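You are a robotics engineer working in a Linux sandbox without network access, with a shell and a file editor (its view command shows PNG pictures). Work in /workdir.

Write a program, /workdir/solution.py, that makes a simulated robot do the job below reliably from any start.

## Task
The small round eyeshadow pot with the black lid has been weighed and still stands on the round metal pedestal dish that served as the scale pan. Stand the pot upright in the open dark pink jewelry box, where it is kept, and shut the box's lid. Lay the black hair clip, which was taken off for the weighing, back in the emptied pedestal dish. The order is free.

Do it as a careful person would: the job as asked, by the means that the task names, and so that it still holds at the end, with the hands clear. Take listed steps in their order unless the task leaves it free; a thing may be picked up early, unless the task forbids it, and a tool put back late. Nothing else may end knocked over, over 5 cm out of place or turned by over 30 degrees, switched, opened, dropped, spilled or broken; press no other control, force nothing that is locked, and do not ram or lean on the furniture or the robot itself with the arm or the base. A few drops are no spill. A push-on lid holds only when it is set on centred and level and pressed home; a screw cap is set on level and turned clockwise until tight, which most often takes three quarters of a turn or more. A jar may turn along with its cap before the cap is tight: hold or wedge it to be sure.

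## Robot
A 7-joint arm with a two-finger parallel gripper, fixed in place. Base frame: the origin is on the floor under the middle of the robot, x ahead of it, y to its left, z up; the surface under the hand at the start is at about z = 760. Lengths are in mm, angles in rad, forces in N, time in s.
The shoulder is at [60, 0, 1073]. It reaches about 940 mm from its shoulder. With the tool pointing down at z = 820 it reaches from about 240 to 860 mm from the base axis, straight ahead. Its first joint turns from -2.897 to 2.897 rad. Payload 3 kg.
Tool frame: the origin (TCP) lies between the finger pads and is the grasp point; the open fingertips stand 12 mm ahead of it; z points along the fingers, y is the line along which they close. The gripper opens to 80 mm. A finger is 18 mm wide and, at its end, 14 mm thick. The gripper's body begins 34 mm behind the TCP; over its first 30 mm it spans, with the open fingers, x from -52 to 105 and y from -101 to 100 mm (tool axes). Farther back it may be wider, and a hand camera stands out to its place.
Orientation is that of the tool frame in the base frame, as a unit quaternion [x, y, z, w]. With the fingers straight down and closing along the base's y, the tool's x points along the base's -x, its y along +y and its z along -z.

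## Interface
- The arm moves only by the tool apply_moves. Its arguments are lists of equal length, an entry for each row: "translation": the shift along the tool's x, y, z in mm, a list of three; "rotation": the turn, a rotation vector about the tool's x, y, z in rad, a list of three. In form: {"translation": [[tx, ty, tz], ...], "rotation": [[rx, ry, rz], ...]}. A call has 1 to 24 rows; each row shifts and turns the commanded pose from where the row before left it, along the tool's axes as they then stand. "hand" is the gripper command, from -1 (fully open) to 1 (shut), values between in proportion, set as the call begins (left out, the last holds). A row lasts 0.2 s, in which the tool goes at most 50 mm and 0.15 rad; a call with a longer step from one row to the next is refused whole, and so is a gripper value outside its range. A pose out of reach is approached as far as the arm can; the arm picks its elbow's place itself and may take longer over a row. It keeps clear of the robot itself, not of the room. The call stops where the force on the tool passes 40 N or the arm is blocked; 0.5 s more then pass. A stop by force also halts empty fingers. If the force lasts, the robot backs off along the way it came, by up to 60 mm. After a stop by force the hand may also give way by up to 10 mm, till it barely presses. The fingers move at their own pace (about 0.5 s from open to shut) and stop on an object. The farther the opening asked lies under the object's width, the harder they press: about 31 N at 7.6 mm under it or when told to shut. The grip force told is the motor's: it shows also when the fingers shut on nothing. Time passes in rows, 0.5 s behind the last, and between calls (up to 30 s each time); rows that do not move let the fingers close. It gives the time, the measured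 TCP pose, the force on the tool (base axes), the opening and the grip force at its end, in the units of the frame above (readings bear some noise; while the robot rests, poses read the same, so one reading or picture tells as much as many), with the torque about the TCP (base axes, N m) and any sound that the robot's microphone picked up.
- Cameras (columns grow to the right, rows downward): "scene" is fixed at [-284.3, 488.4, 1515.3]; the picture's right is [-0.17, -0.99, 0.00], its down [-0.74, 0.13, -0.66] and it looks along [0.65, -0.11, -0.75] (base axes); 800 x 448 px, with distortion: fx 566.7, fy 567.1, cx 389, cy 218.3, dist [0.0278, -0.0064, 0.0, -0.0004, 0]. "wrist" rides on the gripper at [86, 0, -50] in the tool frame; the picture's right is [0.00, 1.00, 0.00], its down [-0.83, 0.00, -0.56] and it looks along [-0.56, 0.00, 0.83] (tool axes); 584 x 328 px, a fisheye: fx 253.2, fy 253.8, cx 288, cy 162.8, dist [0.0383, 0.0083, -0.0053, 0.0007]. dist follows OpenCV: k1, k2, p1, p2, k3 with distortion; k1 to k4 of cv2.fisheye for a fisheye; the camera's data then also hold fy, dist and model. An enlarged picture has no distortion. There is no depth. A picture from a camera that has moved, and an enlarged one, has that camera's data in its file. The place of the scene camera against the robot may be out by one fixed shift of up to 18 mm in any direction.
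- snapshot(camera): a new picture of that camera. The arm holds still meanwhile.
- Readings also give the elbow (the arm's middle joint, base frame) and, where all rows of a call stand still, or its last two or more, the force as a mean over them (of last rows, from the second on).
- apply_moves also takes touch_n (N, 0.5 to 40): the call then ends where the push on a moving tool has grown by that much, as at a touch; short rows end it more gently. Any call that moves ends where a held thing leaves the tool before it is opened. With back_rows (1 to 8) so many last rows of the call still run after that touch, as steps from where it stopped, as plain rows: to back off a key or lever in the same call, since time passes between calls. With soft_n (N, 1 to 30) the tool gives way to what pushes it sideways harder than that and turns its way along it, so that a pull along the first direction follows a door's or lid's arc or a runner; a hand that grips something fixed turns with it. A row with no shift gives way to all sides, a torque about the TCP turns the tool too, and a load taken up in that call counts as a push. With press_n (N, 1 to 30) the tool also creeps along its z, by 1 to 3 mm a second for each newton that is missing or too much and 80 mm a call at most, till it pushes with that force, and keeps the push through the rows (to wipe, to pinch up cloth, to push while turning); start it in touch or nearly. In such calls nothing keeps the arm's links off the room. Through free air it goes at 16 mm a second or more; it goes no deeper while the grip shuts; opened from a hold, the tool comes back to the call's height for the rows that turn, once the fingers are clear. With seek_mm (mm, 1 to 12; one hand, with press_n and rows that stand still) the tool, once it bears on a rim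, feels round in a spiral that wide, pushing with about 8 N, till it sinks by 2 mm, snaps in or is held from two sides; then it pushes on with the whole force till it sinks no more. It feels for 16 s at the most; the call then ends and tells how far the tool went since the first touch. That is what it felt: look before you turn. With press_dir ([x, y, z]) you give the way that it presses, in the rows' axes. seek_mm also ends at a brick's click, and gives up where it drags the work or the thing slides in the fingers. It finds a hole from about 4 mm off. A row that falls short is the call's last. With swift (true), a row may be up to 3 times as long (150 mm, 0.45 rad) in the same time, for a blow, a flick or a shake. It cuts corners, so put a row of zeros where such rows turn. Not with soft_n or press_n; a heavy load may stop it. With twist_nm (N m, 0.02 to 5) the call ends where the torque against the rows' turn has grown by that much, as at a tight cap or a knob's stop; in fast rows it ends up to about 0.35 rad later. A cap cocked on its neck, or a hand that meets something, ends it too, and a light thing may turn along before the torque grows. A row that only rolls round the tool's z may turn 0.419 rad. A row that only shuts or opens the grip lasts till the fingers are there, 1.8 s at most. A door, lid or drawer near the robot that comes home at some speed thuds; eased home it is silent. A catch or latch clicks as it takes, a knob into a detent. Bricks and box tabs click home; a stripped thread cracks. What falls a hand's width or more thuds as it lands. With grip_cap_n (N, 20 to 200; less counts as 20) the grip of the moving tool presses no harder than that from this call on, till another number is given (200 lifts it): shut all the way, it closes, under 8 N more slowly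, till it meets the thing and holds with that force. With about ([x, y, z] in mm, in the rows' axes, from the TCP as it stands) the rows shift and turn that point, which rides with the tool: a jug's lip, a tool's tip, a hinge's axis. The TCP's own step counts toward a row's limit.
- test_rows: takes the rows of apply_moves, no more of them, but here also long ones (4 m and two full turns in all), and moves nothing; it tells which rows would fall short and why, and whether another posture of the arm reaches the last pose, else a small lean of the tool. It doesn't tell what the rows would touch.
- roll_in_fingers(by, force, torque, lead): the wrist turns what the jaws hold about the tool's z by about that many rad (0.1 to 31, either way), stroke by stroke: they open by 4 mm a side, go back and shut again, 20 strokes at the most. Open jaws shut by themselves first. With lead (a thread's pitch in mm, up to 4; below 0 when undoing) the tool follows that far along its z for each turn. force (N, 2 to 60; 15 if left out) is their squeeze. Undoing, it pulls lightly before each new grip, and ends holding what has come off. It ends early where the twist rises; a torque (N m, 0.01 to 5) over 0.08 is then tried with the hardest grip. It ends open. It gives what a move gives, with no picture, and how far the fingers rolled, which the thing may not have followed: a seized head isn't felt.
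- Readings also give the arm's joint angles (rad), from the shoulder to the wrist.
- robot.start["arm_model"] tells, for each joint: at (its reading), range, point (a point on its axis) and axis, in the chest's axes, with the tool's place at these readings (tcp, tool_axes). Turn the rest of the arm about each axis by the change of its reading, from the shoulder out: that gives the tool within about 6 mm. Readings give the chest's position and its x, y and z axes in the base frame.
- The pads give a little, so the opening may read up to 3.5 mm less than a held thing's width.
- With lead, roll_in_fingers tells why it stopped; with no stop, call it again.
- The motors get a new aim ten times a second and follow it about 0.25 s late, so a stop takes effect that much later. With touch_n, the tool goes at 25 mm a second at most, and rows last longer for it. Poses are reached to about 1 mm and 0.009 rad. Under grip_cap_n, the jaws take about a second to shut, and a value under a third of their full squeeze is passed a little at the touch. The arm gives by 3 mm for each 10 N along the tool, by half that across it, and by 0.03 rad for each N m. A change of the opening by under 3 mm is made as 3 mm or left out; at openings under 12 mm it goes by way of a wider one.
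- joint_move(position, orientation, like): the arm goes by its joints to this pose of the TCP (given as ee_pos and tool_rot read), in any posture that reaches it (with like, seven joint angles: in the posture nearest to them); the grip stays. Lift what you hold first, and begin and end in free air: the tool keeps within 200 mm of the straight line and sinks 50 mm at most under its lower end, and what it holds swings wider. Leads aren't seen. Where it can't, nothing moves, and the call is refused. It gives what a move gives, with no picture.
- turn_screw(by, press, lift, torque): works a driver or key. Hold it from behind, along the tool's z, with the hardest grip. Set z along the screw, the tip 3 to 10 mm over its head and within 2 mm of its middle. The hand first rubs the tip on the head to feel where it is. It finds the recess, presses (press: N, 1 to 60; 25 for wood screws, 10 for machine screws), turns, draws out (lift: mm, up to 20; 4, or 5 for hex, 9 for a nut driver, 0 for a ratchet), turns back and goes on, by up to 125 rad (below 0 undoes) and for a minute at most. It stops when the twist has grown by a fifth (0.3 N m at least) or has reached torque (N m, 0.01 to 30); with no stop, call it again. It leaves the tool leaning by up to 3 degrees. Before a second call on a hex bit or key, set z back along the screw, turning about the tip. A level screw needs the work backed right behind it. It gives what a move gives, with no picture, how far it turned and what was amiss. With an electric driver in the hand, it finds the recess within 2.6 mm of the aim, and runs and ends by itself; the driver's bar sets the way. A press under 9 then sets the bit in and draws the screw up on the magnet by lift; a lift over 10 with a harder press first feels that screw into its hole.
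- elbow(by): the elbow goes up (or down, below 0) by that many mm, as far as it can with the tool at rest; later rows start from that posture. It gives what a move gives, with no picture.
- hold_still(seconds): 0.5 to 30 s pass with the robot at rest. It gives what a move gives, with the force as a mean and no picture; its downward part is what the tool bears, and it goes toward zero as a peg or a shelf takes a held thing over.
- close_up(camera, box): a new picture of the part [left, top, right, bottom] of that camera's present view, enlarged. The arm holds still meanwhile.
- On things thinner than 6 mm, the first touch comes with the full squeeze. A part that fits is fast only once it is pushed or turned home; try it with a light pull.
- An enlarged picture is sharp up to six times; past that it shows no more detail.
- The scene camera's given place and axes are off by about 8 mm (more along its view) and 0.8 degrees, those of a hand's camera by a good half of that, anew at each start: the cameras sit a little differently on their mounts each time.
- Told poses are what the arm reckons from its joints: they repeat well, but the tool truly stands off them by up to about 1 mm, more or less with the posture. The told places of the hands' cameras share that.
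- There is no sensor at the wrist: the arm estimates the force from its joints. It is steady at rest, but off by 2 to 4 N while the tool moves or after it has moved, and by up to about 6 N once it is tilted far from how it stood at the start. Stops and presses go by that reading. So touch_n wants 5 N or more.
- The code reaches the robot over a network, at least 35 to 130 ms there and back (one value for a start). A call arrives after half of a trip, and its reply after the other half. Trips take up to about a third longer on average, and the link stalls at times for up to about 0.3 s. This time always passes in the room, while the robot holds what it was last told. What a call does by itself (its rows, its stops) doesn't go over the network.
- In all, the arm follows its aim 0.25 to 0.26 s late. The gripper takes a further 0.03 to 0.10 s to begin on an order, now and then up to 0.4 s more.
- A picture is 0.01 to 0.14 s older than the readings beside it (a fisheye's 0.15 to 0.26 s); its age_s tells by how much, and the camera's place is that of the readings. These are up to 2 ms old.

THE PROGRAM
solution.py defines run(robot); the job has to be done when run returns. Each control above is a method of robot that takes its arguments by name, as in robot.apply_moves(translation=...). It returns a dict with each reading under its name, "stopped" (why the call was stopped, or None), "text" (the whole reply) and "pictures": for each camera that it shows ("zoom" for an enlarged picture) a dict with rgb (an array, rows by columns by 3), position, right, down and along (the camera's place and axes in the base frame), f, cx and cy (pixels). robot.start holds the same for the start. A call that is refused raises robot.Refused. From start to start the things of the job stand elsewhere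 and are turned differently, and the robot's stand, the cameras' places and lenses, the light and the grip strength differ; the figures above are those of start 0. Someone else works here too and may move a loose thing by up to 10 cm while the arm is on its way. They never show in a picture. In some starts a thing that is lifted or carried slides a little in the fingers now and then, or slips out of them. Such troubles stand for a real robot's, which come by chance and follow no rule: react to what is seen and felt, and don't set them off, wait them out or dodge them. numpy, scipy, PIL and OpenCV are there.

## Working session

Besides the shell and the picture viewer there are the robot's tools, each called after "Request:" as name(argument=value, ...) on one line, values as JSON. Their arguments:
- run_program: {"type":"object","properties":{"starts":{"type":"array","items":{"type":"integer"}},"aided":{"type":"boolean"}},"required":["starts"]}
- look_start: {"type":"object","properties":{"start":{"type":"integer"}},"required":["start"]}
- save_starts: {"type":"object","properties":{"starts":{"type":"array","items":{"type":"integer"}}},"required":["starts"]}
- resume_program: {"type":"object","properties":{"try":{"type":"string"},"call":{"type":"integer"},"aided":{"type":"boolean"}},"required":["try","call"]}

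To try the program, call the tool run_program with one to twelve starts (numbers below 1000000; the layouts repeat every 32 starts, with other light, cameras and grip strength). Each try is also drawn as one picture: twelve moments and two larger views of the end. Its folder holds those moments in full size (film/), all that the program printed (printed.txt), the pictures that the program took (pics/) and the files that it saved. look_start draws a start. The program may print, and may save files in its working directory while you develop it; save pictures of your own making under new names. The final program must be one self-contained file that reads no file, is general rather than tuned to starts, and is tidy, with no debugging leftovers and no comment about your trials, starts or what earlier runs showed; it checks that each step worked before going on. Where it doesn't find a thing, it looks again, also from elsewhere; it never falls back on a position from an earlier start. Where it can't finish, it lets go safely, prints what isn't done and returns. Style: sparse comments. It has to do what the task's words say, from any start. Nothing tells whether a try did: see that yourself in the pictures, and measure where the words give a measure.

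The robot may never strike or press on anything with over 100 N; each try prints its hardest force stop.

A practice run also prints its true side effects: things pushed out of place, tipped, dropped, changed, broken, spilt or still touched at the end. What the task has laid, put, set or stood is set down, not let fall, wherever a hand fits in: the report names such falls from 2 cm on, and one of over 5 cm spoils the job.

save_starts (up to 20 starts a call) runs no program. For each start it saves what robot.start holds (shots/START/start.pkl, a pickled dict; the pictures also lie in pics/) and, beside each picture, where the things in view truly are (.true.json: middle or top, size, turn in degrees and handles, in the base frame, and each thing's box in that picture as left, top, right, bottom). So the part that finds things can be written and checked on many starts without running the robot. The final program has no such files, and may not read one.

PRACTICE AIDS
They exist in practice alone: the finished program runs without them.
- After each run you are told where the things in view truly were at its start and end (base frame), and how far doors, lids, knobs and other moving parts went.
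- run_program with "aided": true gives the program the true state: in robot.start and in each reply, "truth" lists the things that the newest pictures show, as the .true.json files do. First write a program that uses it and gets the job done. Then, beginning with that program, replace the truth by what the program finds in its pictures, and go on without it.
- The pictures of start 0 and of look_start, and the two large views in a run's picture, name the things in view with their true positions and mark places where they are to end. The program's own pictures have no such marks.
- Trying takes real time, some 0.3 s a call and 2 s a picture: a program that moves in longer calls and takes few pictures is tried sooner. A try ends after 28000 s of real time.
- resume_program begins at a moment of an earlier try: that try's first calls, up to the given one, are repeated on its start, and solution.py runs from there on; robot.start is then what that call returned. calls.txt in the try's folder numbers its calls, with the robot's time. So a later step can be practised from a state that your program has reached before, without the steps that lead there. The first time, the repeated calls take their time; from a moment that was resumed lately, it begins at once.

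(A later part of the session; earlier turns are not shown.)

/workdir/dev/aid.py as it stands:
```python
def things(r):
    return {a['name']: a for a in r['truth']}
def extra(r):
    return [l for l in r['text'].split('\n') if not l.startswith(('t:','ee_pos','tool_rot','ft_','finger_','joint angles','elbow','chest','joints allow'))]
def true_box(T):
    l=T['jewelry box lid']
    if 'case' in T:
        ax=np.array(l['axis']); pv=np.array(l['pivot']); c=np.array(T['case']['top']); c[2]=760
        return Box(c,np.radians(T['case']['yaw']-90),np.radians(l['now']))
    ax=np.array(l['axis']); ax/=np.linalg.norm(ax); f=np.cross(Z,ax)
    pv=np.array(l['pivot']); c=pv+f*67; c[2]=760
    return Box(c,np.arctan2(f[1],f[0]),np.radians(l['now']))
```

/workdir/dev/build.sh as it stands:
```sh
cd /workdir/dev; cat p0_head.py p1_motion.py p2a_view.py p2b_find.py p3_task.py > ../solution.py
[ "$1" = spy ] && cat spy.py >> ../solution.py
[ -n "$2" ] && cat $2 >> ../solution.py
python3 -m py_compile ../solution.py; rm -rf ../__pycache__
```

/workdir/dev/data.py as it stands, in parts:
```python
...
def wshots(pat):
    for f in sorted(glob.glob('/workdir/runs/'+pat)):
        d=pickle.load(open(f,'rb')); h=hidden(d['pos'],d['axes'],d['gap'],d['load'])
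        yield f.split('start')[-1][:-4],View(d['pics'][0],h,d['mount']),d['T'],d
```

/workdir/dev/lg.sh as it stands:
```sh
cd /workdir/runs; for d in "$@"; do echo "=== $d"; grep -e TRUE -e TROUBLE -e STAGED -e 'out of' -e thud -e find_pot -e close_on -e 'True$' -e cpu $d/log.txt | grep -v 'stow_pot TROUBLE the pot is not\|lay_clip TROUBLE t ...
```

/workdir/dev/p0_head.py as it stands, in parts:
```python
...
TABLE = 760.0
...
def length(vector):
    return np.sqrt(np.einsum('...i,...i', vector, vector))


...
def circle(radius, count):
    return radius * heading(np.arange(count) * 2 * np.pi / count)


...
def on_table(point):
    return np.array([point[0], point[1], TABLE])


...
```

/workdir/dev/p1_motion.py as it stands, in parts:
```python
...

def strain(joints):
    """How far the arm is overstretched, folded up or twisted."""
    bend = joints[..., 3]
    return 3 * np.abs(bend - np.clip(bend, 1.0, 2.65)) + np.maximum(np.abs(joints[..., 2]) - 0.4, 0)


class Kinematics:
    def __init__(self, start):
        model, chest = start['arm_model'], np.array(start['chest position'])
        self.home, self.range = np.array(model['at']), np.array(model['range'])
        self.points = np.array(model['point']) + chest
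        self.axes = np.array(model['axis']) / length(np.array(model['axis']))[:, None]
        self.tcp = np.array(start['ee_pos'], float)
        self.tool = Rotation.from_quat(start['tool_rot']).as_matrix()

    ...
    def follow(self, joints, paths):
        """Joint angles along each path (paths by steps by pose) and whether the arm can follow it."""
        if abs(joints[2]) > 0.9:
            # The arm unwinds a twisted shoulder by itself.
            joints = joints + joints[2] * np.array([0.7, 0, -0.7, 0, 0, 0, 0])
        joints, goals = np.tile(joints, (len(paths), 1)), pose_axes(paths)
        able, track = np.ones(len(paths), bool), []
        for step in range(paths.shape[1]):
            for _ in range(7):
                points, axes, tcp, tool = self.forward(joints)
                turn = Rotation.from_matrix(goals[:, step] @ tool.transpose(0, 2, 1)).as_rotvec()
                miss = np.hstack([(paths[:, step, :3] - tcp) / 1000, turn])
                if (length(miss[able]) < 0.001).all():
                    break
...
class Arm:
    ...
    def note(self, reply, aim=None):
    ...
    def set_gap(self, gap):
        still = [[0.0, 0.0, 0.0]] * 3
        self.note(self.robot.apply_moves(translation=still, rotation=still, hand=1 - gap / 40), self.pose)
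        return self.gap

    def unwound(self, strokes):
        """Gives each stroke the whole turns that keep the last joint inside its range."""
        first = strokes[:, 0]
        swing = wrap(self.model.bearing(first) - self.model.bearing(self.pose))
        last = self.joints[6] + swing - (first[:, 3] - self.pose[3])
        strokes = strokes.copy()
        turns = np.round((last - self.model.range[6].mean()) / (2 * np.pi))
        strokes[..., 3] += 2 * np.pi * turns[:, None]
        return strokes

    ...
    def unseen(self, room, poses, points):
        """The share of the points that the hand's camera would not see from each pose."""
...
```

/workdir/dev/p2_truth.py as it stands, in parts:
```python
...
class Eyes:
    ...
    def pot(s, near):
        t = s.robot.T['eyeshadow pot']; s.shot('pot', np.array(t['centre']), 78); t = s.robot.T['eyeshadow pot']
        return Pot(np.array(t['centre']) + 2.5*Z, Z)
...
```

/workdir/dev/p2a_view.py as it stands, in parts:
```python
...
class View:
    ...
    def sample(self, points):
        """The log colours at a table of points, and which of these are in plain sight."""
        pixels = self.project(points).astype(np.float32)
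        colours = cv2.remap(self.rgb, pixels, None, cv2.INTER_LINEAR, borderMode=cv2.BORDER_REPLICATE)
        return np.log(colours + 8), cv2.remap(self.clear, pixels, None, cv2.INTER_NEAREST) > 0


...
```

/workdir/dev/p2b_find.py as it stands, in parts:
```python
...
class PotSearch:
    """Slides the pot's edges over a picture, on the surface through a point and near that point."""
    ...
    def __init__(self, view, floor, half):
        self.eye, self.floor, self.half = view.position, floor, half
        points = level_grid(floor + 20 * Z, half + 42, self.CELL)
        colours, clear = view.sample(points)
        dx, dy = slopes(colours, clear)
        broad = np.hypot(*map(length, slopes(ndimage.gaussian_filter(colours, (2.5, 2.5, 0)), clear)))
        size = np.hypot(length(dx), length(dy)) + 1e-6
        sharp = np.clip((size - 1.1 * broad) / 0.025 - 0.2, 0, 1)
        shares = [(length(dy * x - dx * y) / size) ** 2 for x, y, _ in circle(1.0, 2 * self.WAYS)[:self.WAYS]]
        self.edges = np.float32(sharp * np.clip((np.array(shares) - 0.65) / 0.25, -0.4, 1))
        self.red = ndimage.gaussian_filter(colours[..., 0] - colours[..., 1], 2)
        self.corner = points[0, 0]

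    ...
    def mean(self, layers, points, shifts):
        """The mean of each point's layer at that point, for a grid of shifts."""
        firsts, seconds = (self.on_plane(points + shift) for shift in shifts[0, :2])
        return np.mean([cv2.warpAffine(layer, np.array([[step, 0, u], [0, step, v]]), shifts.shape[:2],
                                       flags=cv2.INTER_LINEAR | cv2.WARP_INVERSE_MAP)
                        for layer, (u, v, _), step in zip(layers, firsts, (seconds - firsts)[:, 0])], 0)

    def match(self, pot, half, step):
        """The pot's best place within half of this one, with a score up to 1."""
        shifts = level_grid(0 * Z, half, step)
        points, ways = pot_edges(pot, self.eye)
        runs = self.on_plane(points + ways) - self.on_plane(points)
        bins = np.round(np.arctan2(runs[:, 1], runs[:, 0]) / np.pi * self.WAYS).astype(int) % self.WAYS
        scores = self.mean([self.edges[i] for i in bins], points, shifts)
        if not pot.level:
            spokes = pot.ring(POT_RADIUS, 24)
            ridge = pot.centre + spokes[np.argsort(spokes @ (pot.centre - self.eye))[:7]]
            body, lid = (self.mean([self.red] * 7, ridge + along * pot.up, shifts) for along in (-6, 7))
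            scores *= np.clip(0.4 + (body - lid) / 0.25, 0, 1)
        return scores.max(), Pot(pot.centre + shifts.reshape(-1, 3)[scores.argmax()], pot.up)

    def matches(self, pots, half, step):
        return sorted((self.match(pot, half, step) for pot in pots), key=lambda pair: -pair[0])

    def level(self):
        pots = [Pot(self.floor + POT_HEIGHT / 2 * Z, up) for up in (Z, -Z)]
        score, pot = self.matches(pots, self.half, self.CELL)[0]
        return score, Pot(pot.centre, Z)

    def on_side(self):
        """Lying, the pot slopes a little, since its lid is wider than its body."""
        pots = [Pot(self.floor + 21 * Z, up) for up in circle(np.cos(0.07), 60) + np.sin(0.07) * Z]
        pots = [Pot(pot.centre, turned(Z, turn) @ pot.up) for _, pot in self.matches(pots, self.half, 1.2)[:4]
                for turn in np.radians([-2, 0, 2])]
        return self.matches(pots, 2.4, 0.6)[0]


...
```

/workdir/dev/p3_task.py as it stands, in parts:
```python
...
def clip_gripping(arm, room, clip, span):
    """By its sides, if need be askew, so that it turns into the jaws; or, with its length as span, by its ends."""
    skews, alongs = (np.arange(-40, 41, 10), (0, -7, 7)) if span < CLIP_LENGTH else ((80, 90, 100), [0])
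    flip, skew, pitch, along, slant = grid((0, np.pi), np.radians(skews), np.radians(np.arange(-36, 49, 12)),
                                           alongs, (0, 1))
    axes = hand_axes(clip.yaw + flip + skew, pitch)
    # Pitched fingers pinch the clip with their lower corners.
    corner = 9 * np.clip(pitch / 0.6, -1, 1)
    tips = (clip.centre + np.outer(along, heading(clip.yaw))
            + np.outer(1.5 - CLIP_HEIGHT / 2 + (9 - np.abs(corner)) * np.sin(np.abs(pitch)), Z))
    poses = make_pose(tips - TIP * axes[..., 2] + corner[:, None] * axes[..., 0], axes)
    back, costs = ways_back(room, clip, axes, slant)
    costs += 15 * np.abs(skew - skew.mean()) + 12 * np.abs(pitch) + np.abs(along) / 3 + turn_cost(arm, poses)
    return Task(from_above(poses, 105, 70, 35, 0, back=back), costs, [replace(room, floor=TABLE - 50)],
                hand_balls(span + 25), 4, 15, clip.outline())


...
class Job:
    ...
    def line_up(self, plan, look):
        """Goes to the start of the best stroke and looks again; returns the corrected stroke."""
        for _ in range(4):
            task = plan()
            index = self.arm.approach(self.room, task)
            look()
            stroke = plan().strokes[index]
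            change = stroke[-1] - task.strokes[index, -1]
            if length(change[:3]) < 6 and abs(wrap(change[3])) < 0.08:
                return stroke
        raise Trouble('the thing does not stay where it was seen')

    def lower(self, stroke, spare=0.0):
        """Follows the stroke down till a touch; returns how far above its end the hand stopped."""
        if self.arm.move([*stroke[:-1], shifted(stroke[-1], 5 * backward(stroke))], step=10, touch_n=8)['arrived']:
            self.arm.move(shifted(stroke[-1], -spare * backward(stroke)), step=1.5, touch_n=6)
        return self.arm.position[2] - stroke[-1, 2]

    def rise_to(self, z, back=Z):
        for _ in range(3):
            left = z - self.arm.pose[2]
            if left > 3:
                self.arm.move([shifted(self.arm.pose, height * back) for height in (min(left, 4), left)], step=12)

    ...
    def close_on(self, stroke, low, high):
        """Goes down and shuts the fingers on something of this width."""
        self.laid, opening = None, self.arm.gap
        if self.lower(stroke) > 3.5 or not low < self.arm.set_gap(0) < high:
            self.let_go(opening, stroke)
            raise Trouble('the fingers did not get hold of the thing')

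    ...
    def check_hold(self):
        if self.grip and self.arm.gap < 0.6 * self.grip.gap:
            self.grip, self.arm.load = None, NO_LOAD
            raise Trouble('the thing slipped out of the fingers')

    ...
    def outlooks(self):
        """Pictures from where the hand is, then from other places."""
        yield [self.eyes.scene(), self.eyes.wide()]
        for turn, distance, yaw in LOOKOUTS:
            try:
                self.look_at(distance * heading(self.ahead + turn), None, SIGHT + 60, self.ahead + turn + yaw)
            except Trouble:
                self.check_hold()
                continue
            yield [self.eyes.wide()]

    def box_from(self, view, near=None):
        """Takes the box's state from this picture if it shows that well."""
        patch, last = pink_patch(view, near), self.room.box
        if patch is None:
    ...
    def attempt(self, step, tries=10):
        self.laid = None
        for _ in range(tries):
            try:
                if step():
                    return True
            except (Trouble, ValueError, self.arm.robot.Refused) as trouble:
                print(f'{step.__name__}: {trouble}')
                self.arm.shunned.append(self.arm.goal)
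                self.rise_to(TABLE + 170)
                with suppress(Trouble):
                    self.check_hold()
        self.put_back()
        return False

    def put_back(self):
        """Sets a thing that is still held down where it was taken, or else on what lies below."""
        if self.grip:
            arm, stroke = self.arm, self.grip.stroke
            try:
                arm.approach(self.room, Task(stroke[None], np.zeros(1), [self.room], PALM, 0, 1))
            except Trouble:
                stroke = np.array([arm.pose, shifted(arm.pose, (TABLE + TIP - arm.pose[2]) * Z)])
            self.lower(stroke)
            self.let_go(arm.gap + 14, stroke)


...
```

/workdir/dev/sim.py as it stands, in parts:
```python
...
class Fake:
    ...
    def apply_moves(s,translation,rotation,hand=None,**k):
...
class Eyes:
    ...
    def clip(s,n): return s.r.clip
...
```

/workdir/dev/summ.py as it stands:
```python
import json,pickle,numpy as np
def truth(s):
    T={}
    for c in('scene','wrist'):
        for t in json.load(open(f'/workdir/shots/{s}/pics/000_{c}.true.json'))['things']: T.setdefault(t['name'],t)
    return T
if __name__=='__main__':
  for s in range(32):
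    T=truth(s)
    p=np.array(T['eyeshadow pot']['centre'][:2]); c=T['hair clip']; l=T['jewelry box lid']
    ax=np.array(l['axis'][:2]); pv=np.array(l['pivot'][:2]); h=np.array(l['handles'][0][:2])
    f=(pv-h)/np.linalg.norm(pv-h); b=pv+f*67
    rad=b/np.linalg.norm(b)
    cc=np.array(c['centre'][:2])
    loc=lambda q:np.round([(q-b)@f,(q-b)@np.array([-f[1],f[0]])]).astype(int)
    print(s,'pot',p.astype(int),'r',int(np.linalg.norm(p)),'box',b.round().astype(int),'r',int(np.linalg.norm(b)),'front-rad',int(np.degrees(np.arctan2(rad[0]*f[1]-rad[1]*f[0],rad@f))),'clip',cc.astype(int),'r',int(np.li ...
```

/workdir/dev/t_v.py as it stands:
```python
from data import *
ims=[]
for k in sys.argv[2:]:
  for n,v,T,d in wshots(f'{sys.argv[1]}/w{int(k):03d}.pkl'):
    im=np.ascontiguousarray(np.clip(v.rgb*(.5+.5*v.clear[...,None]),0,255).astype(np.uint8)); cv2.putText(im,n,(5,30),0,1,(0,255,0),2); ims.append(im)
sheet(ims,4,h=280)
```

Request:
run_program(starts=[1,17,20,22,26,28], aided=true)

```text
start 1: the program ran to its end; ended at 298 s after 161 calls; force stops 0; side effects: none; picture: runs/026_start1/film.png
truly, at the start (base frame, mm): eyeshadow pot middle [440.0, 427.0, 844.0], turned -45.0 degrees; case top [97.0, 718.0, 765.0], turned -42.0 degrees; jewelry box lid middle [155.0, 782.0, 910.0], turned to 100.0 degrees (shut 0.0, open 100.0); hair clip middle [421.0, 562.0, 764.0], turned -117.0 degrees; clip stand top [440.0, 427.0, 834.0], turned -45.0 degrees
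truly, at the end (base frame, mm): jewelry box lid middle [96.0, 718.0, 854.0], turned to -0.0 degrees (shut 0.0, open 100.0); hair clip middle [440.0, 426.0, 838.0], turned -104.0 degrees; clip stand top [440.0, 427.0, 834.0], turned -45.0 degrees; black hair clip arm middle [440.0, 426.0, 840.0], turned to -0.0 degrees (shut 0.0, open 24.0); pedestal dish middle [440.0, 427.0, 807.0], turned -45.0 degrees; bangle middle [504.0, 674.0, 765.0], turned -45.0 degrees; mirror light knob middle [766.0, 524.0, 790.0], turned to 0.0 degrees (shut 0.0, open 120.0); mirror head middle [809.0, 575.0, 1088.0], turned to -0.0 degrees (shut 0.0, open 180.0); paper tissue middle [802.0, 425.0, 762.0], its own corners [[715.0, 429.0, 762.0], [758.0, 347.0, 760.0], [891.0, 417.0, 760.0], [843.0, 504.0, 760.0]], 100% lying open; makeup mirror middle [809.0, 575.0, 929.0], turned -45.0 degrees
truly, parts that move: jewelry box lid turns from 0 (shut) to 100 (open) degrees: 100 at the start, -0 to 100 on the way, -0 at the end; black hair clip arm turns from 0 (shut) to 24 (open) degrees: -0 at the start, -0 to -0 on the way, -0 at the end; mirror light knob turns from 0 (shut) to 120 (open) degrees: 0 at the start, 0 to 0 on the way, 0 at the end; gold hair clip arm turns from 0 (shut) to 24 (open) degrees: -0 at the start, -0 to -0 on the way, -0 at the end; mirror head turns from 0 (shut) to 180 (open) degrees: -0 at the start, -0 to -0 on the way, -0 at the end
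stow_pot: the arm stopped on its way (stopped in row 5: the held thing left the tool; the commanded pose is now the measured one)
True True True

start 17: the program ran to its end; ended at 207 s after 117 calls; force stops 0; side effects: none; picture: runs/026_start17/film.png
truly, at the start (base frame, mm): eyeshadow pot middle [454.0, 440.0, 844.0], turned -45.0 degrees; case top [202.0, 663.0, 765.0], turned -61.0 degrees; jewelry box lid middle [278.0, 705.0, 910.0], turned to 100.0 degrees (shut 0.0, open 100.0); hair clip middle [295.0, 429.0, 764.0], turned -139.0 degrees; clip stand top [454.0, 440.0, 834.0], turned -45.0 degrees; eyeshadow pot lid middle [454.0, 440.0, 854.0], turned -45.0 degrees; jewelry box middle [199.0, 662.0, 802.0], turned -61.0 degrees
truly, at the end (base frame, mm): jewelry box lid middle [202.0, 663.0, 854.0], turned to -0.0 degrees (shut 0.0, open 100.0); hair clip middle [451.0, 438.0, 838.0], turned -139.0 degrees; clip stand top [454.0, 440.0, 834.0], turned -45.0 degrees; black hair clip arm middle [452.0, 438.0, 840.0], turned to -0.0 degrees (shut 0.0, open 24.0); pedestal dish middle [454.0, 440.0, 807.0], turned -45.0 degrees; mirror head middle [773.0, 539.0, 1088.0], turned to -0.0 degrees (shut 0.0, open 180.0); bangle middle [517.0, 688.0, 765.0], turned -45.0 degrees; mirror light knob middle [730.0, 489.0, 790.0], turned to 0.0 degrees (shut 0.0, open 120.0); makeup mirror middle [773.0, 539.0, 929.0], turned -45.0 degrees; paper tissue middle [766.0, 390.0, 762.0], its own corners [[679.0, 394.0, 762.0], [723.0, 311.0, 760.0], [856.0, 381.0, 760.0], [807.0, 468.0, 760.0]], 100% lying open; jewelry box middle [199.0, 662.0, 802.0], turned -61.0 degrees; swatch card middle [760.0, 251.0, 760.0], turned -39.0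 degrees
truly, parts that move: jewelry box lid turns from 0 (shut) to 100 (open) degrees: 100 at the start, -0 to 100 on the way, -0 at the end; black hair clip arm turns from 0 (shut) to 24 (open) degrees: -0 at the start, -0 to -0 on the way, -0 at the end; mirror head turns from 0 (shut) to 180 (open) degrees: -0 at the start, -0 to -0 on the way, -0 at the end; mirror light knob turns from 0 (shut) to 120 (open) degrees: 0 at the start, 0 to 0 on the way, 0 at the end; gold hair clip arm turns from 0 (shut) to 24 (open) degrees: -0 at the start, -0 to -0 on the way, -0 at the end; silver hair clip arm turns from 0 (shut) to 24 (open) degrees: -0 at the start, -0 to -0 on the way, -0 at the end
True True True

start 20: the program ran to its end; ended at 334 s after 176 calls; force stops 1, the hardest at 40 N; side effects: none; picture: runs/026_start20/film.png
truly, at the start (base frame, mm): eyeshadow pot middle [590.0, 48.0, 844.0], turned -90.0 degrees; case top [585.0, 562.0, 765.0], turned 69.0 degrees; jewelry box lid middle [504.0, 594.0, 910.0], turned to 100.0 degrees (shut 0.0, open 100.0); hair clip middle [515.0, 311.0, 764.0], turned -22.0 degrees; clip stand top [590.0, 48.0, 834.0], turned -90.0 degrees; eyeshadow pot lid middle [590.0, 48.0, 854.0], turned -90.0 degrees; pedestal dish middle [590.0, 48.0, 807.0], turned -90.0 degrees
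truly, at the end (base frame, mm): jewelry box lid middle [585.0, 562.0, 854.0], turned to -0.0 degrees (shut 0.0, open 100.0); hair clip middle [590.0, 48.0, 838.0], turned 12.0 degrees; clip stand top [590.0, 48.0, 834.0], turned -90.0 degrees; black hair clip arm middle [590.0, 47.0, 840.0], turned to -0.0 degrees (shut 0.0, open 24.0); pedestal dish middle [590.0, 48.0, 807.0], turned -90.0 degrees; bangle middle [810.0, 178.0, 765.0], turned -90.0 degrees; mirror light knob middle [862.0, -71.0, 790.0], turned to 0.0 degrees (shut 0.0, open 120.0); paper tissue middle [817.0, -167.0, 762.0], its own corners [[759.0, -102.0, 762.0], [731.0, -191.0, 760.0], [874.0, -236.0, 760.0], [902.0, -140.0, 760.0]], 100% lying open; makeup mirror middle [928.0, -66.0, 929.0], turned -90.0 degrees; swatch card middle [715.0, -260.0, 760.0], turned -84.0 degrees
truly, parts that move: jewelry box lid turns from 0 (shut) to 100 (open) degrees: 100 at the start, -0 to 100 on the way, -0 at the end; black hair clip arm turns from 0 (shut) to 24 (open) degrees: -0 at the start, -0 to -0 on the way, -0 at the end; gold hair clip arm turns from 0 (shut) to 24 (open) degrees: -0 at the start, -0 to -0 on the way, -0 at the end; silver hair clip arm turns from 0 (shut) to 24 (open) degrees: -0 at the start, -0 to -0 on the way, -0 at the end; mirror light knob turns from 0 (shut) to 120 (open) degrees: 0 at the start, 0 to 0 on the way, 0 at the end; mirror head turns from 0 (shut) to 180 (open) degrees: -0 at the start, -0 to -0 on the way, -0 at the end
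lay_clip: the dish is not in sight
lay_clip: the dish is not in sight
lay_clip: the dish is not in sight
lay_clip: the dish is not in sight
lay_clip: the dish is not in sight
lay_clip: the dish is not in sight
lay_clip: the dish is not in sight
lay_clip: the dish is not in sight
True True False

start 22: the program ran to its end; ended at 226 s after 123 calls; force stops 0; side effects: none; picture: runs/026_start22/film.png
truly, at the start (base frame, mm): eyeshadow pot middle [547.0, 40.0, 844.0], turned -90.0 degrees; case top [496.0, 539.0, 765.0], turned -94.0 degrees; jewelry box lid middle [582.0, 533.0, 910.0], turned to 100.0 degrees (shut 0.0, open 100.0); hair clip middle [437.0, 389.0, 764.0], turned -101.0 degrees; clip stand top [547.0, 40.0, 834.0], turned -90.0 degrees; eyeshadow pot lid middle [547.0, 40.0, 854.0], turned -90.0 degrees; pedestal dish middle [547.0, 40.0, 807.0], turned -90.0 degrees
truly, at the end (base frame, mm): jewelry box lid middle [496.0, 539.0, 854.0], turned to -0.0 degrees (shut 0.0, open 100.0); hair clip middle [548.0, 41.0, 838.0], turned 85.0 degrees; clip stand top [547.0, 40.0, 834.0], turned -90.0 degrees; black hair clip arm middle [548.0, 41.0, 840.0], turned to -0.0 degrees (shut 0.0, open 24.0); pedestal dish middle [547.0, 40.0, 807.0], turned -90.0 degrees; bangle middle [767.0, 170.0, 765.0], turned -90.0 degrees; mirror light knob middle [862.0, -121.0, 790.0], turned to 0.0 degrees (shut 0.0, open 120.0); mirror head middle [928.0, -116.0, 1088.0], turned to -0.0 degrees (shut 0.0, open 180.0); paper tissue middle [817.0, -217.0, 762.0], its own corners [[759.0, -152.0, 762.0], [731.0, -241.0, 760.0], [874.0, -286.0, 760.0], [902.0, -190.0, 760.0]], 100% lying open
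truly, parts that move: jewelry box lid turns from 0 (shut) to 100 (open) degrees: 100 at the start, -0 to 100 on the way, -0 at the end; black hair clip arm turns from 0 (shut) to 24 (open) degrees: -0 at the start, -0 to -0 on the way, -0 at the end; mirror head turns from 0 (shut) to 180 (open) degrees: -0 at the start, -0 to -0 on the way, -0 at the end; mirror light knob turns from 0 (shut) to 120 (open) degrees: 0 at the start, 0 to 0 on the way, 0 at the end
True True True

start 26: the program ran to its end; ended at 480 s after 247 calls; force stops 0; side effects: hair clip was let fall 4 cm into its place; picture: runs/026_start26/film.png
truly, at the start (base frame, mm): eyeshadow pot middle [590.0, -42.0, 844.0], turned -90.0 degrees; jewelry box lid middle [512.0, 401.0, 910.0], turned to 100.0 degrees (shut 0.0, open 100.0); hair clip middle [492.0, 277.0, 764.0], turned 30.0 degrees; clip stand top [590.0, -42.0, 834.0], turned -90.0 degrees; black hair clip arm middle [492.0, 277.0, 766.0], turned to -0.0 degrees (shut 0.0, open 24.0); jewelry box middle [599.0, 422.0, 802.0], turned 104.0 degrees
truly, at the end (base frame, mm): eyeshadow pot middle [641.0, 20.0, 770.0], turned -76.0 degrees; jewelry box lid middle [512.0, 401.0, 910.0], turned to 100.0 degrees (shut 0.0, open 100.0); hair clip middle [487.0, 275.0, 764.0], turned 24.0 degrees; black hair clip arm middle [486.0, 275.0, 766.0], turned to -0.0 degrees (shut 0.0, open 24.0); jewelry box middle [599.0, 422.0, 802.0], turned 104.0 degrees; eyeshadow pot lid middle [641.0, 20.0, 780.0], turned -76.0 degrees; pedestal dish middle [590.0, -42.0, 807.0], turned -90.0 degrees; brush washing bowl middle [850.0, 328.0, 786.0], turned -90.0 degrees; bangle middle [810.0, 88.0, 765.0], turned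 -90.0 degrees
truly, parts that move: jewelry box lid turns from 0 (shut) to 100 (open) degrees: 100 at the start, 100 to 100 on the way, 100 at the end; black hair clip arm turns from 0 (shut) to 24 (open) degrees: -0 at the start, -0 to -0 on the way, -0 at the end; mirror head turns from 0 (shut) to 180 (open) degrees: -0 at the start, -0 to -0 on the way, -0 at the end; mirror light knob turns from 0 (shut) to 120 (open) degrees: 0 at the start, 0 to 0 on the way, 0 at the end; palette lid turns from 0 (shut) to 135 (open) degrees: -0 at the start, -0 to -0 on the way, -0 at the end; gold hair clip arm turns from 0 (shut) to 24 (open) degrees: -0 at the start, -0 to -0 on the way, -0 at the end; silver hair clip arm turns from 0 (shut) to 24 (open) degrees: -0 at the start, -0 to -0 on the way, -0 at the end
stow_pot: the thing slipped out of the fingers
stow_pot: the pot is not where it was
stow_pot: the pot is not where it was
stow_pot: the pot is not where it was
stow_pot: the pot is not where it was
stow_pot: the pot is not where it was
stow_pot: the fingers did not get hold of the thing
stow_pot: the pot is not where it was
stow_pot: the pot is not where it was
stow_pot: the pot is not where it was
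lay_clip: the thing slipped out of the fingers
lay_clip: the dish is not in sight
lay_clip: the dish is not in sight
lay_clip: the dish is not in sight
lay_clip: the dish is not in sight
lay_clip: the dish is not in sight
lay_clip: the dish is not in sight
lay_clip: the dish is not in sight
lay_clip: the dish is not in sight
lay_clip: the dish is not in sight
False False False

start 28: the program ran to its end; ended at 325 s after 168 calls; force stops 0; side effects: none; picture: runs/026_start28/film.png
truly, at the start (base frame, mm): eyeshadow pot middle [458.0, 376.0, 844.0], turned -45.0 degrees; case top [200.0, 654.0, 765.0], turned -99.0 degrees; jewelry box lid middle [286.0, 640.0, 910.0], turned to 100.0 degrees (shut 0.0, open 100.0); hair clip middle [270.0, 450.0, 764.0], turned 64.0 degrees; clip stand top [458.0, 376.0, 834.0], turned -45.0 degrees; eyeshadow pot lid middle [458.0, 376.0, 854.0], turned -45.0 degrees; black hair clip arm middle [270.0, 450.0, 766.0], turned to -0.0 degrees (shut 0.0, open 24.0); pedestal dish middle [458.0, 376.0, 807.0], turned -45.0 degrees
truly, at the end (base frame, mm): jewelry box lid middle [200.0, 654.0, 854.0], turned to -0.0 degrees (shut 0.0, open 100.0); hair clip middle [460.0, 375.0, 838.0], turned 130.0 degrees; clip stand top [458.0, 376.0, 834.0], turned -45.0 degrees; black hair clip arm middle [460.0, 375.0, 840.0], turned to -0.0 degrees (shut 0.0, open 24.0); pedestal dish middle [458.0, 376.0, 807.0], turned -45.0 degrees; bangle middle [522.0, 624.0, 765.0], turned -45.0 degrees; mirror light knob middle [730.0, 489.0, 790.0], turned to 0.0 degrees (shut 0.0, open 120.0); paper tissue middle [766.0, 389.0, 762.0], its own corners [[679.0, 394.0, 762.0], [723.0, 311.0, 760.0], [856.0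, 381.0, 760.0], [808.0, 468.0, 760.0]], 100% lying open; makeup mirror middle [774.0, 539.0, 929.0], turned -45.0 degrees; jewelry box middle [197.0, 655.0, 802.0], turned -99.0 degrees
truly, parts that move: jewelry box lid turns from 0 (shut) to 100 (open) degrees: 100 at the start, -0 to 100 on the way, -0 at the end; black hair clip arm turns from 0 (shut) to 24 (open) degrees: -0 at the start, -0 to -0 on the way, -0 at the end; mirror head turns from 0 (shut) to 180 (open) degrees: -0 at the start, -0 to -0 on the way, -0 at the end; mirror light knob turns from 0 (shut) to 120 (open) degrees: 0 at the start, 0 to 0 on the way, 0 at the end; gold hair clip arm turns from 0 (shut) to 24 (open) degrees: -0 at the start, -0 to -0 on the way, -0 at the end; palette lid turns from 0 (shut) to 135 (open) degrees: -0 at the start, -0 to -0 on the way, -0 at the end
True True True
```

```bash
cd /workdir/runs && sed -n '/STAGED clip/,$p' 026_start20/log.txt | cut -c1-150 | head -40; grep -n -B3 -A3 'stopped in' 026_start20/log.txt | head -30 | cut -c1-170; echo ======; grep -v -e box_from -e check_box 026_start26/log.txt | sed 's/Pot(centre=array//; s/up=array//' | cut -c1-150 | grep -v 'stow_pot TROUBLE' | head -75
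```

```text
STAGED clip
[122 t241] see_dish [590.9  48. ] 68
[126 t244] see_clip [554.4 142.8 763.5] 6
[130 t252] see_clip [550.2 141.6 763.5] 6
[132 t259] lower short -1.0 at [540.6 142.2 775.2] [166.1 -11.3 -46.2] gap 35.8 f [0.1, 1.1, 1.1]
call 133 stopped in row 1: the force on the tool passed its limit at 40 N (the readings are from after the stop); the c
[133 t260] close_on 10.2
[136 t267] see_dish [589.7  48.4] 51
[138 t273] lower short -2.7 at [589.4  55.1 849.1] [ 91.1 -31.   -1. ] gap 11.8 f [-0.2, -0.6, 4.4]
[140 t277] lay_clip False
[142 t280] see_dish [590.5  48.2] 66
[146 t283] see_clip [548.6 139.5 763.5] 163
[149 t289] see_clip [549.1 138.3 763.5] 162
[151 t296] lower short 0.9 at [546.3 139.9 777.1] [162.5 -14.5 -45.8] gap 35.8 f [-0.6, 0.0, 1.8]
[152 t297] close_on 7.0
[155 t303] see_dish [588.5  47.9] 48
call 157 stopped in row 6: the force on the tool changed by as much as was asked; the commanded pose now lies on the ro
[157 t309] lower short 0.3 at [589.   48.6 851.8] [-167.5    6.8  -30.1] gap 7.0 f [-1.1, 0.4, 2.7]
[159 t313] lay_clip False
[161 t313] lay_clip TROUBLE the dish is not in sight
[163 t313] lay_clip TROUBLE the dish is not in sight
[165 t313] lay_clip TROUBLE the dish is not in sight
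[167 t313] lay_clip TROUBLE the dish is not in sight
[169 t313] lay_clip TROUBLE the dish is not in sight
[171 t313] lay_clip TROUBLE the dish is not in sight
[173 t313] lay_clip TROUBLE the dish is not in sight
[175 t313] lay_clip TROUBLE the dish is not in sight
23-[52 t100] see_pot Pot(centre=array([695.6, 138.5, 772.5]), up=array([-0., -0., -1.]))
24-[54 t105] lower short 0.8 at [695.2 139.4 786.8] [-89.9 -29.9   0.1] gap 59.2 f [-1.2, 0.3, -0.6]
25-[55 t107] close_on 42.6
26:call 59 stopped in row 8: the force on the tool changed by as much as was asked; the commanded pose now lies on the ro
27-[59 t118] lower short -2.0 at [591.3  33.4 859.7] [-90.1  50.1   0. ] gap 42.2 f [0.9, 0.2, 1.3]
28-[61 t122] stow_pot False
29-[64 t127] box_from True [585.7 563.3] 338.3 lid 100
--
42-[89 t190] shut_lid False
43-[92 t193] box_from True [587.  563.8] -21.6 lid 4
44-[94 t196] check_box None [587.  563.8] -21.6 lid 4
45:call 96 stopped in row 5: the force on the tool changed by as much as was asked; the commanded pose now lies on the ro
46-[96 t201] lower short 4.6 at [617.  513.5 878.6] [68.7  0.   0.2] gap 0.0 f [-1.6, -0.5, 3.4]
47-call 99 heard: click
48-[101 t208] shut_lid True
--
57-[126 t244] see_clip [554.4 142.8 763.5] 6
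58-[130 t252] see_clip [550.2 141.6 763.5] 6
59-[132 t259] lower short -1.0 at [540.6 142.2 775.2] [166.1 -11.3 -46.2] gap 35.8 f [0.1, 1.1, 1.1]
60:call 133 stopped in row 1: the force on the tool passed its limit at 40 N (the readings are from after the stop); the c
61-[133 t260] close_on 10.2
62-[136 t267] see_dish [589.7  48.4] 51
63-[138 t273] lower short -2.7 at [589.4  55.1 849.1] [ 91.1 -31.   -1. ] gap 11.8 f [-0.2, -0.6, 4.4]
--
68-[151 t296] lower short 0.9 at [546.3 139.9 777.1] [162.5 -14.5 -45.8] gap 35.8 f [-0.6, 0.0, 1.8]
69-[152 t297] close_on 7.0
70-[155 t303] see_dish [588.5  47.9] 48
71:call 157 stopped in row 6: the force on the tool changed by as much as was asked; the commanded pose now lies on the ro
72-[157 t309] lower short 0.3 at [589.   48.6 851.8] [-167.5    6.8  -30.1] gap 7.0 f [-1.1, 0.4, 2.7]
73-[159 t313] lay_clip False
======
[8 t9] see_dish [592.6 -40.6] 66
[10 t13] see_dish [592.3 -43.7] 56
[12 t16] see_dish [592.7 -40.4] 67
[14 t21] see_dish [588.2 -40. ] 72
[16 t26] survey [590.4 -41.9] [-1.6 -3.2  7.1] [0.2 0.  0. ]
[18 t32] see_dish [590.4 -42. ] 70
[18 t32] find_pot ([590.4, -41.2, 846.5]), ([0., 0., 1.]))
[21 t41] see_pot ([589.6, -42. , 846.5]), ([0., 0., 1.]))
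[23 t46] lower short -0.3 at [590.  -42.3 859.7] [60.  12.1 -7. ] gap 58.9 f [2.0, 1.2, -2.1]
[24 t48] close_on 44.2
TRUE eyeshadow pot [629.0, 5.0, 771.0] 0 -76.0 r 61.0
STAGED pot
[34 t60] see_dish [590.7 -41.8] 71
[41 t72] find_pot ([628. ,   4.2, 772.5]), ([0., 0., 1.]))
[44 t84] see_pot ([628.8,   5.8, 772.5]), ([0., 0., 1.]))
[46 t90] lower short 0.1 at [629.7   6.1 786.1] [ 50.  -38.3  32.1] gap 58.9 f [1.3, -1.1, 2.5]
[47 t91] close_on 43.8
call 48 stopped in row 5: the held thing left the tool; the commanded pose is now the measured one
[52 t99] see_dish [590.8 -42.1] 72
[59 t110] find_pot ([641. ,  20.6, 772.5]), ([0., 0., 1.]))
[62 t120] see_pot TROUBLE the pot is not where it was
[65 t125] see_dish [590.8 -42. ] 72
[72 t136] find_pot ([641.2,  20.4, 772.5]), ([0., 0., 1.]))
[75 t146] see_pot TROUBLE the pot is not where it was
[78 t151] see_dish [590.3 -42.3] 71
[85 t162] find_pot ([641.4,  20. , 772.5]), ([0., 0., 1.]))
[88 t171] see_pot TROUBLE the pot is not where it was
[91 t176] see_dish [590.4 -41.8] 71
[98 t187] find_pot ([641. ,  19.8, 772.5]), ([0., 0., 1.]))
[101 t198] see_pot TROUBLE the pot is not where it was
[104 t203] see_dish [590.7 -41.6] 70
[111 t214] find_pot ([641.4,  20. , 772.5]), ([0., 0., 1.]))
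[114 t225] see_pot TROUBLE the pot is not where it was
[117 t230] see_dish [591.  -42.2] 70
[124 t240] find_pot ([790.8,  84.6, 772.5]), ([0., 0., 1.]))
[127 t250] see_pot ([798.8,  71.8, 772.5]), ([0., 0., 1.]))
[129 t254] see_pot ([817.2,  70.2, 772.5]), ([0., 0., 1.]))
[131 t257] see_pot ([812.4,  67. , 772.5]), ([0., 0., 1.]))
[133 t262] lower short 0.2 at [812.8  66.8 786.2] [100.   13.8   2.4] gap 59.2 f [1.8, 0.3, -0.6]
[136 t268] close_on TROUBLE the fingers did not get hold of the thing
[139 t273] see_dish [590.7 -41.8] 61
[153 t297] find_pot ([641.2,  20.6, 772.5]), ([0., 0., 1.]))
[156 t308] see_pot TROUBLE the pot is not where it was
[159 t313] see_dish [590.8 -42.2] 68
[172 t335] find_pot ([641.3,  20.3, 772.5]), ([0., 0., 1.]))
[175 t346] see_pot TROUBLE the pot is not where it was
[178 t350] see_dish [590.8 -42.6] 62
[191 t374] find_pot ([641.3,  20.6, 772.5]), ([0., 0., 1.]))
[194 t385] see_pot TROUBLE the pot is not where it was
[199 t392] see_clip [491.9 275.8 763.5] 28
[202 t400] see_clip [491.6 277.7 763.5] 30
[204 t407] lower short 0.2 at [487.8 274.7 776.3] [ 30.   12.1 -21. ] gap 36.2 f [0.5, -1.4, -1.7]
[205 t408] close_on 9.9
call 207 stopped in row 4: the held thing left the tool; the commanded pose is now the measured one
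TRUE hair clip [489.0, 274.0, 764.0] 0 22.0 r 333.0
STAGED clip
[216 t424] see_dish [590.5 -41.9] 72
[220 t429] see_clip [489.8 275.1 763.5] 22
[223 t433] see_clip [489.1 274.9 763.5] 21
[225 t440] lower short -0.1 at [483.3 273.1 776. ] [ 21.4   8.7 -22.3] gap 35.8 f [0.4, 0.9, -0.9]
[226 t441] close_on 10.2
call 227 stopped in row 6: the held thing left the tool; the commanded pose is now the measured one
[227 t443] lay_clip TROUBLE the thing slipped out of the fingers
[230 t445] lay_clip TROUBLE the dish is not in sight
[232 t445] lay_clip TROUBLE the dish is not in sight
[234 t445] lay_clip TROUBLE the dish is not in sight
[236 t445] lay_clip TROUBLE the dish is not in sight
[238 t445] lay_clip TROUBLE the dish is not in sight
[240 t445] lay_clip TROUBLE the dish is not in sight
[242 t445] lay_clip TROUBLE the dish is not in sight
[244 t445] lay_clip TROUBLE the dish is not in sight
[246 t445] lay_clip TROUBLE the dish is not in sight
```

```bash
cd /workdir/runs && grep -E '^(149|151|15[2-9]|160) ' 026_start20/joints.txt; grep -E '^(22[2-9]|230) ' 026_start26/joints.txt; cd ../dev; python3 t_v.py 026_start26 41 44 59 62 124 127 129 131
```

```text
151 [0.785, 0.515, -0.412, 2.337, -2.251, 0.471, -0.161] [546.3, 139.9, 777.1] [0.903, -0.139, 0.403, 0.061] [240.0, 132.9, 1310.9] 35.8
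152 [0.785, 0.515, -0.412, 2.337, -2.251, 0.471, -0.161] [546.2, 139.9, 777.2] [0.903, -0.139, 0.403, 0.061] [240.0, 132.9, 1310.9] 7.0
153 [0.874, 0.302, -0.435, 2.52, -2.117, 0.524, -0.302] [498.4, 155.2, 820.9] [0.903, -0.139, 0.403, 0.061] [193.0, 105.1, 1353.1] 7.0
154 [0.332, 0.269, -0.45, 2.145, -2.255, -0.34, -1.079] [590.7, 47.5, 937.3] [0.957, 0.106, 0.268, -0.027] [219.0, 16.8, 1358.1] 7.0
156 [-0.489, 0.424, 0.4, 2.203, -2.243, -0.047, -1.269] [589.8, 49.5, 857.9] [0.956, 0.104, 0.271, -0.031] [251.0, -65.0, 1329.9] 7.0
157 [-0.463, 0.435, 0.372, 2.199, -2.224, -0.049, -1.288] [589.0, 48.6, 851.8] [0.958, 0.105, 0.264, -0.03] [255.0, -63.9, 1327.1] 7.0
158 [-0.464, 0.435, 0.372, 2.199, -2.224, -0.049, -1.288] [589.0, 48.6, 851.8] [0.958, 0.105, 0.264, -0.03] [255.0, -63.9, 1327.1] 20.8
159 [0.37, 0.274, -0.496, 2.15, -2.224, -0.354, -1.103] [588.8, 48.6, 936.3] [0.958, 0.105, 0.264, -0.03] [219.1, 20.0, 1358.0] 20.8
222 [2.171, 1.237, -1.435, 2.475, 1.775, 0.909, -0.791] [484.1, 273.7, 881.3] [-0.182, 0.961, 0.039, 0.204] [-43.9, 296.0, 1166.0] 35.8
224 [2.061, 1.335, -1.187, 2.391, 2.04, 0.836, -0.881] [483.3, 273.0, 781.0] [-0.182, 0.961, 0.038, 0.204] [-21.0, 312.9, 1117.0] 35.8
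225 [2.056, 1.34, -1.176, 2.384, 2.053, 0.833, -0.887] [483.3, 273.1, 776.0] [-0.182, 0.961, 0.038, 0.204] [-19.8, 314.1, 1114.0] 35.8
226 [2.056, 1.339, -1.176, 2.384, 2.053, 0.833, -0.885] [483.3, 273.1, 776.2] [-0.182, 0.961, 0.039, 0.204] [-20.0, 313.9, 1115.0] 10.2
227 [2.107, 1.283, -1.279, 2.436, 1.937, 0.857, -0.85] [482.2, 272.8, 821.0] [-0.182, 0.961, 0.038, 0.204] [-30.0, 307.1, 1140.1] 0.0
228 [2.229, 1.203, -1.567, 2.498, 1.637, 0.948, -0.742] [481.6, 272.3, 930.0] [-0.182, 0.961, 0.038, 0.204] [-55.1, 284.0, 1186.0] 0.0
```

View /workdir/dev/g.png

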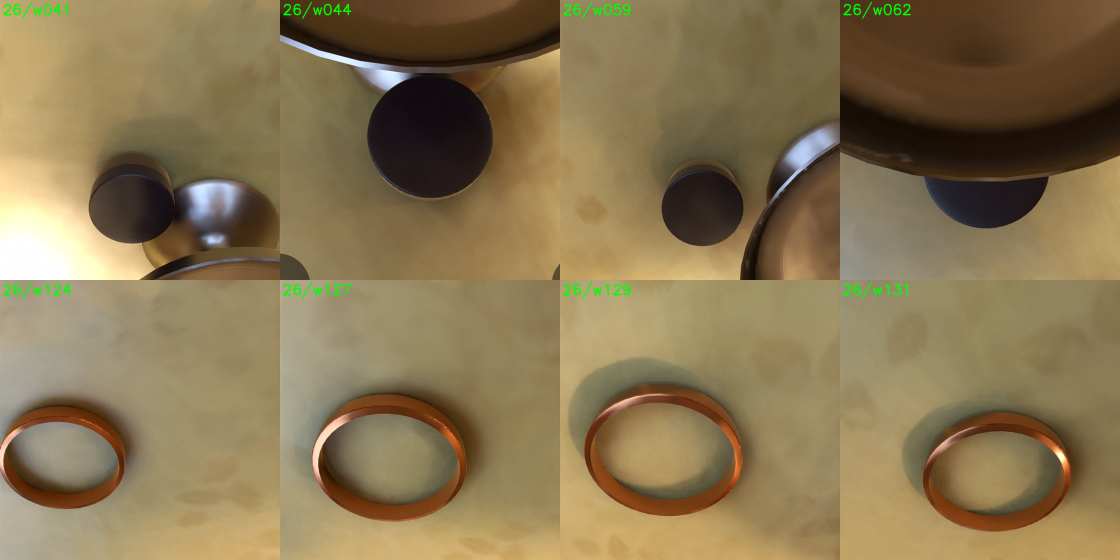

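```bash
cd /workdir/dev && cat > t_bg.py <<'E'
from data import *
# scores of the pot's outline on other things of the table
import random
R=[]
for pat in ('026_start*/w*.pkl','023_start*/w*.pkl'):
  L=sorted(glob.glob('/workdir/runs/'+pat)); random.Random(0).shuffle(L)
  for f in L[:260]:
    for n,v,T,d in wshots(f.split('runs/')[1]):
      for name,t in T.items():
        c=np.array(t.get('centre',t.get('top')),float)
        if c[2]>800 or 'eyeshadow pot' in name or length(c[:2])>900 or 'box' in name or 'case' in name or 'arm' in name: continue
        if length(c-v.position)>420 or not v.sample((c+circle(30,8))[None])[1].all() or (c-v.position)@v.axes[:,2]<50: continue
        if 'eyeshadow pot' in T and length(c-T['eyeshadow pot']['centre'])<150: continue
        s=PotSearch(v,on_table(c),40); R.append((name,s.level()[0],s.on_side()[0],n))
for name in {r[0] for r in R}:
    A=np.array([r[1:3] for r in R if r[0]==name]); print(name,len(A),A.max(0).round(2),np.median(A,0).round(2))
for k in (41,44,59,124,127,129,131):
  for n,v,T,d in wshots(f'026_start26/w{k:03d}.pkl'):
    s=PotSearch(v,on_table([805,80] if k>100 else [635,12]),50); print(n,round(s.level()[0],2),round(s.on_side()[0],2))
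E
python3 t_bg.py
```

```text
swatch card 6 [0.35 0.25] [0.31 0.24]
brush washing bowl 7 [0.55 0.29] [0.46 0.19]
hair clip 110 [0.39 0.53] [0.25 0.27]
mirror light knob 5 [0.4  0.34] [0.34 0.32]
bangle 24 [0.61 0.52] [0.49 0.37]
paper tissue 6 [0.31 0.22] [0.31 0.2 ]
26/w041 0.81 0.24
26/w044 0.88 0.21
26/w059 0.77 0.22
26/w124 0.54 0.44
26/w127 0.72 0.52
26/w129 0.73 0.51
26/w131 0.83 0.53
```

```bash
cd /workdir/dev && python3 - <<'E'
def sub(s, a, b, n=1):
    assert s.count(a) == n, (a, s.count(a))
    return s.replace(a, b)
def cut(s, a, b, new):
    i = s.index(a); j = s.index(b, i)
    return s[:i] + new + s[j:]
s = open('p2b_find.py').read()
s = sub(s, """        self.red = ndimage.gaussian_filter(colours[..., 0] - colours[..., 1], 2)
""", """        self.green = ndimage.gaussian_filter(colours[..., 1], 2)
        self.red = ndimage.gaussian_filter(colours[..., 0], 2) - self.green
""")
s = sub(s, """            scores *= np.clip(0.4 + (body - lid) / 0.25, 0, 1)
""", """            scores *= np.clip(0.4 + (body - lid) / 0.25, 0, 1)
        if self.floor[2] == TABLE:
            top, table = (self.mean([self.green] * 8, pot.centre + 12 * Z + circle(radius, 8), shifts)
                          for radius in (10, 36))
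            scores *= np.clip((table - top) / 0.4, 0, 1)
""")
open('p2b_find.py', 'w').write(s)

s = open('p1_motion.py').read()
s = sub(s, """        if abs(joints[2]) > 0.9:
            # The arm unwinds a twisted shoulder by itself.
            joints = joints + joints[2] * np.array([0.7, 0, -0.7, 0, 0, 0, 0])
""", "")
s = cut(s, "def strain(", "class Kinematics:", '''def twist(joints):
    """How far the upper arm and the forearm are turned about their own axes."""
    return np.maximum(np.abs(joints[..., [2, 4]]) - (0.4, 1.3), 0).sum(-1)


def strain(joints):
    """How far the arm is overstretched, folded up or twisted."""
    return 3 * np.abs(joints[..., 3] - np.clip(joints[..., 3], 1.0, 2.65)) + twist(joints)


''')
s = sub(s, """    def unwound(self, strokes):""", """    def go_home(self):
        start = self.robot.start
        with suppress(self.robot.Refused):
            self.note(self.robot.joint_move(position=list(start['ee_pos']), orientation=list(start['tool_rot']),
                                            like=list(start['joint angles'])))

    def unwound(self, strokes):""")
open('p1_motion.py', 'w').write(s)

s = open('p3_task.py').read()
s = sub(s, """            look()
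            stroke = plan().strokes[index]
""", """            try:
                look()
            except Trouble:
                # What the hand's camera cannot see from here stays as it was seen before.
                if task.watch is None or self.arm.unseen(self.room, self.arm.pose[None], task.watch)[0] < 0.3:
                    raise
            stroke = plan().strokes[index]
""")
s = sub(s, """                self.rise_to(TABLE + 170)
                with suppress(Trouble):
                    self.check_hold()
""", """                self.recover()
""")
s = sub(s, """    def put_back(self):""", """    def recover(self):
        self.rise_to(TABLE + 170)
        if twist(self.arm.joints) > 0.4:
            self.rise_to(TABLE + 330)
            self.arm.go_home()
        with suppress(Trouble):
            self.check_hold()

    def put_back(self):""")
s = sub(s, "(9 - np.abs(corner))", "(10 - np.abs(corner))")
s = sub(s, "if self.lower(stroke) > 3.5 or not low < self.arm.set_gap(0) < high:", "if self.lower(stroke) > 3.5 or not low < self.arm.set_gap(0) < high or self.arm.reply['stopped']:")
open('p3_task.py', 'w').write(s)
E
python3 t_bg.py; python3 t_pot3.py | grep -e tabl -e near
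cat > x_home.py <<'E'
def run(robot):
    import pickle
    print(robot.start['joint angles'])
    r = robot.start
    for _ in range(2):
        dz = 1090 - r['ee_pos'][2]; R = Rotation.from_quat(r['tool_rot']).as_matrix()
        r = robot.apply_moves(translation=[(R.T @ Z * dz / 12).tolist()] * 12, rotation=[[0, 0, 0]] * 12)
    print(r['text'])
    r = robot.joint_move(position=[343.1, 345.7, 1128.7], orientation=[0, 1, 0, 0], like=[0.881, -0.344, 0.002, 2.286, 0.0, 1.199, 0.883])
    print(r['text'])
E
bash build.sh no x_home.py
```

```text
swatch card 6 [0.35 0.15] [0.31 0.15]
brush washing bowl 7 [0.13 0.03] [0.05 0.03]
bangle 24 [0.33 0.46] [0.27 0.33]
paper tissue 6 [0.03 0.01] [0.03 0.01]
hair clip 110 [0.39 0.47] [0.17 0.24]
mirror light knob 5 [0.34 0.27] [0.31 0.24]
26/w041 0.81 0.21
26/w044 0.88 0.25
26/w059 0.77 0.15
26/w124 0.28 0.39
26/w127 0.21 0.37
26/w129 0.1 0.38
26/w131 0.1 0.33
('near', 'down') 12 level 0.52/0.87/0.94 side 0.30/0.37/0.48 err 1.0/3.3 ang 0 t 0.19
('near', 'side') 7 level 0.49/0.55/0.58 side 0.56/0.64/0.79 err 1.3/2.1 ang 4 t 0.16
('near', 'up') 54 level 0.71/0.89/0.97 side 0.24/0.41/0.56 err 1.4/3.0 ang 0 t 0.16
('tabl', 'down') 34 level 0.58/0.88/0.95 side 0.23/0.32/0.46 err 1.1/1.7 ang 0 t 0.19
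('tabl', 'side') 3 level 0.35/0.36/0.39 side 0.70/0.75/0.79 err 2.2/2.6 ang 6 t 0.20
('tabl', 'up') 12 level 0.35/0.90/0.95 side 0.15/0.32/0.49 err 0.8/1.5 ang 0 t 0.20
('near', 'side', '105/d127_near') [0.56, 0.6, 1.04, 4.0]
('near', 'side', '109/d040_near') [0.53, 0.56, 1.58, 2.0]
('tabl', 'up', '125/d5_table1') [0.35, 0.49, 1.49, 0.0]
```

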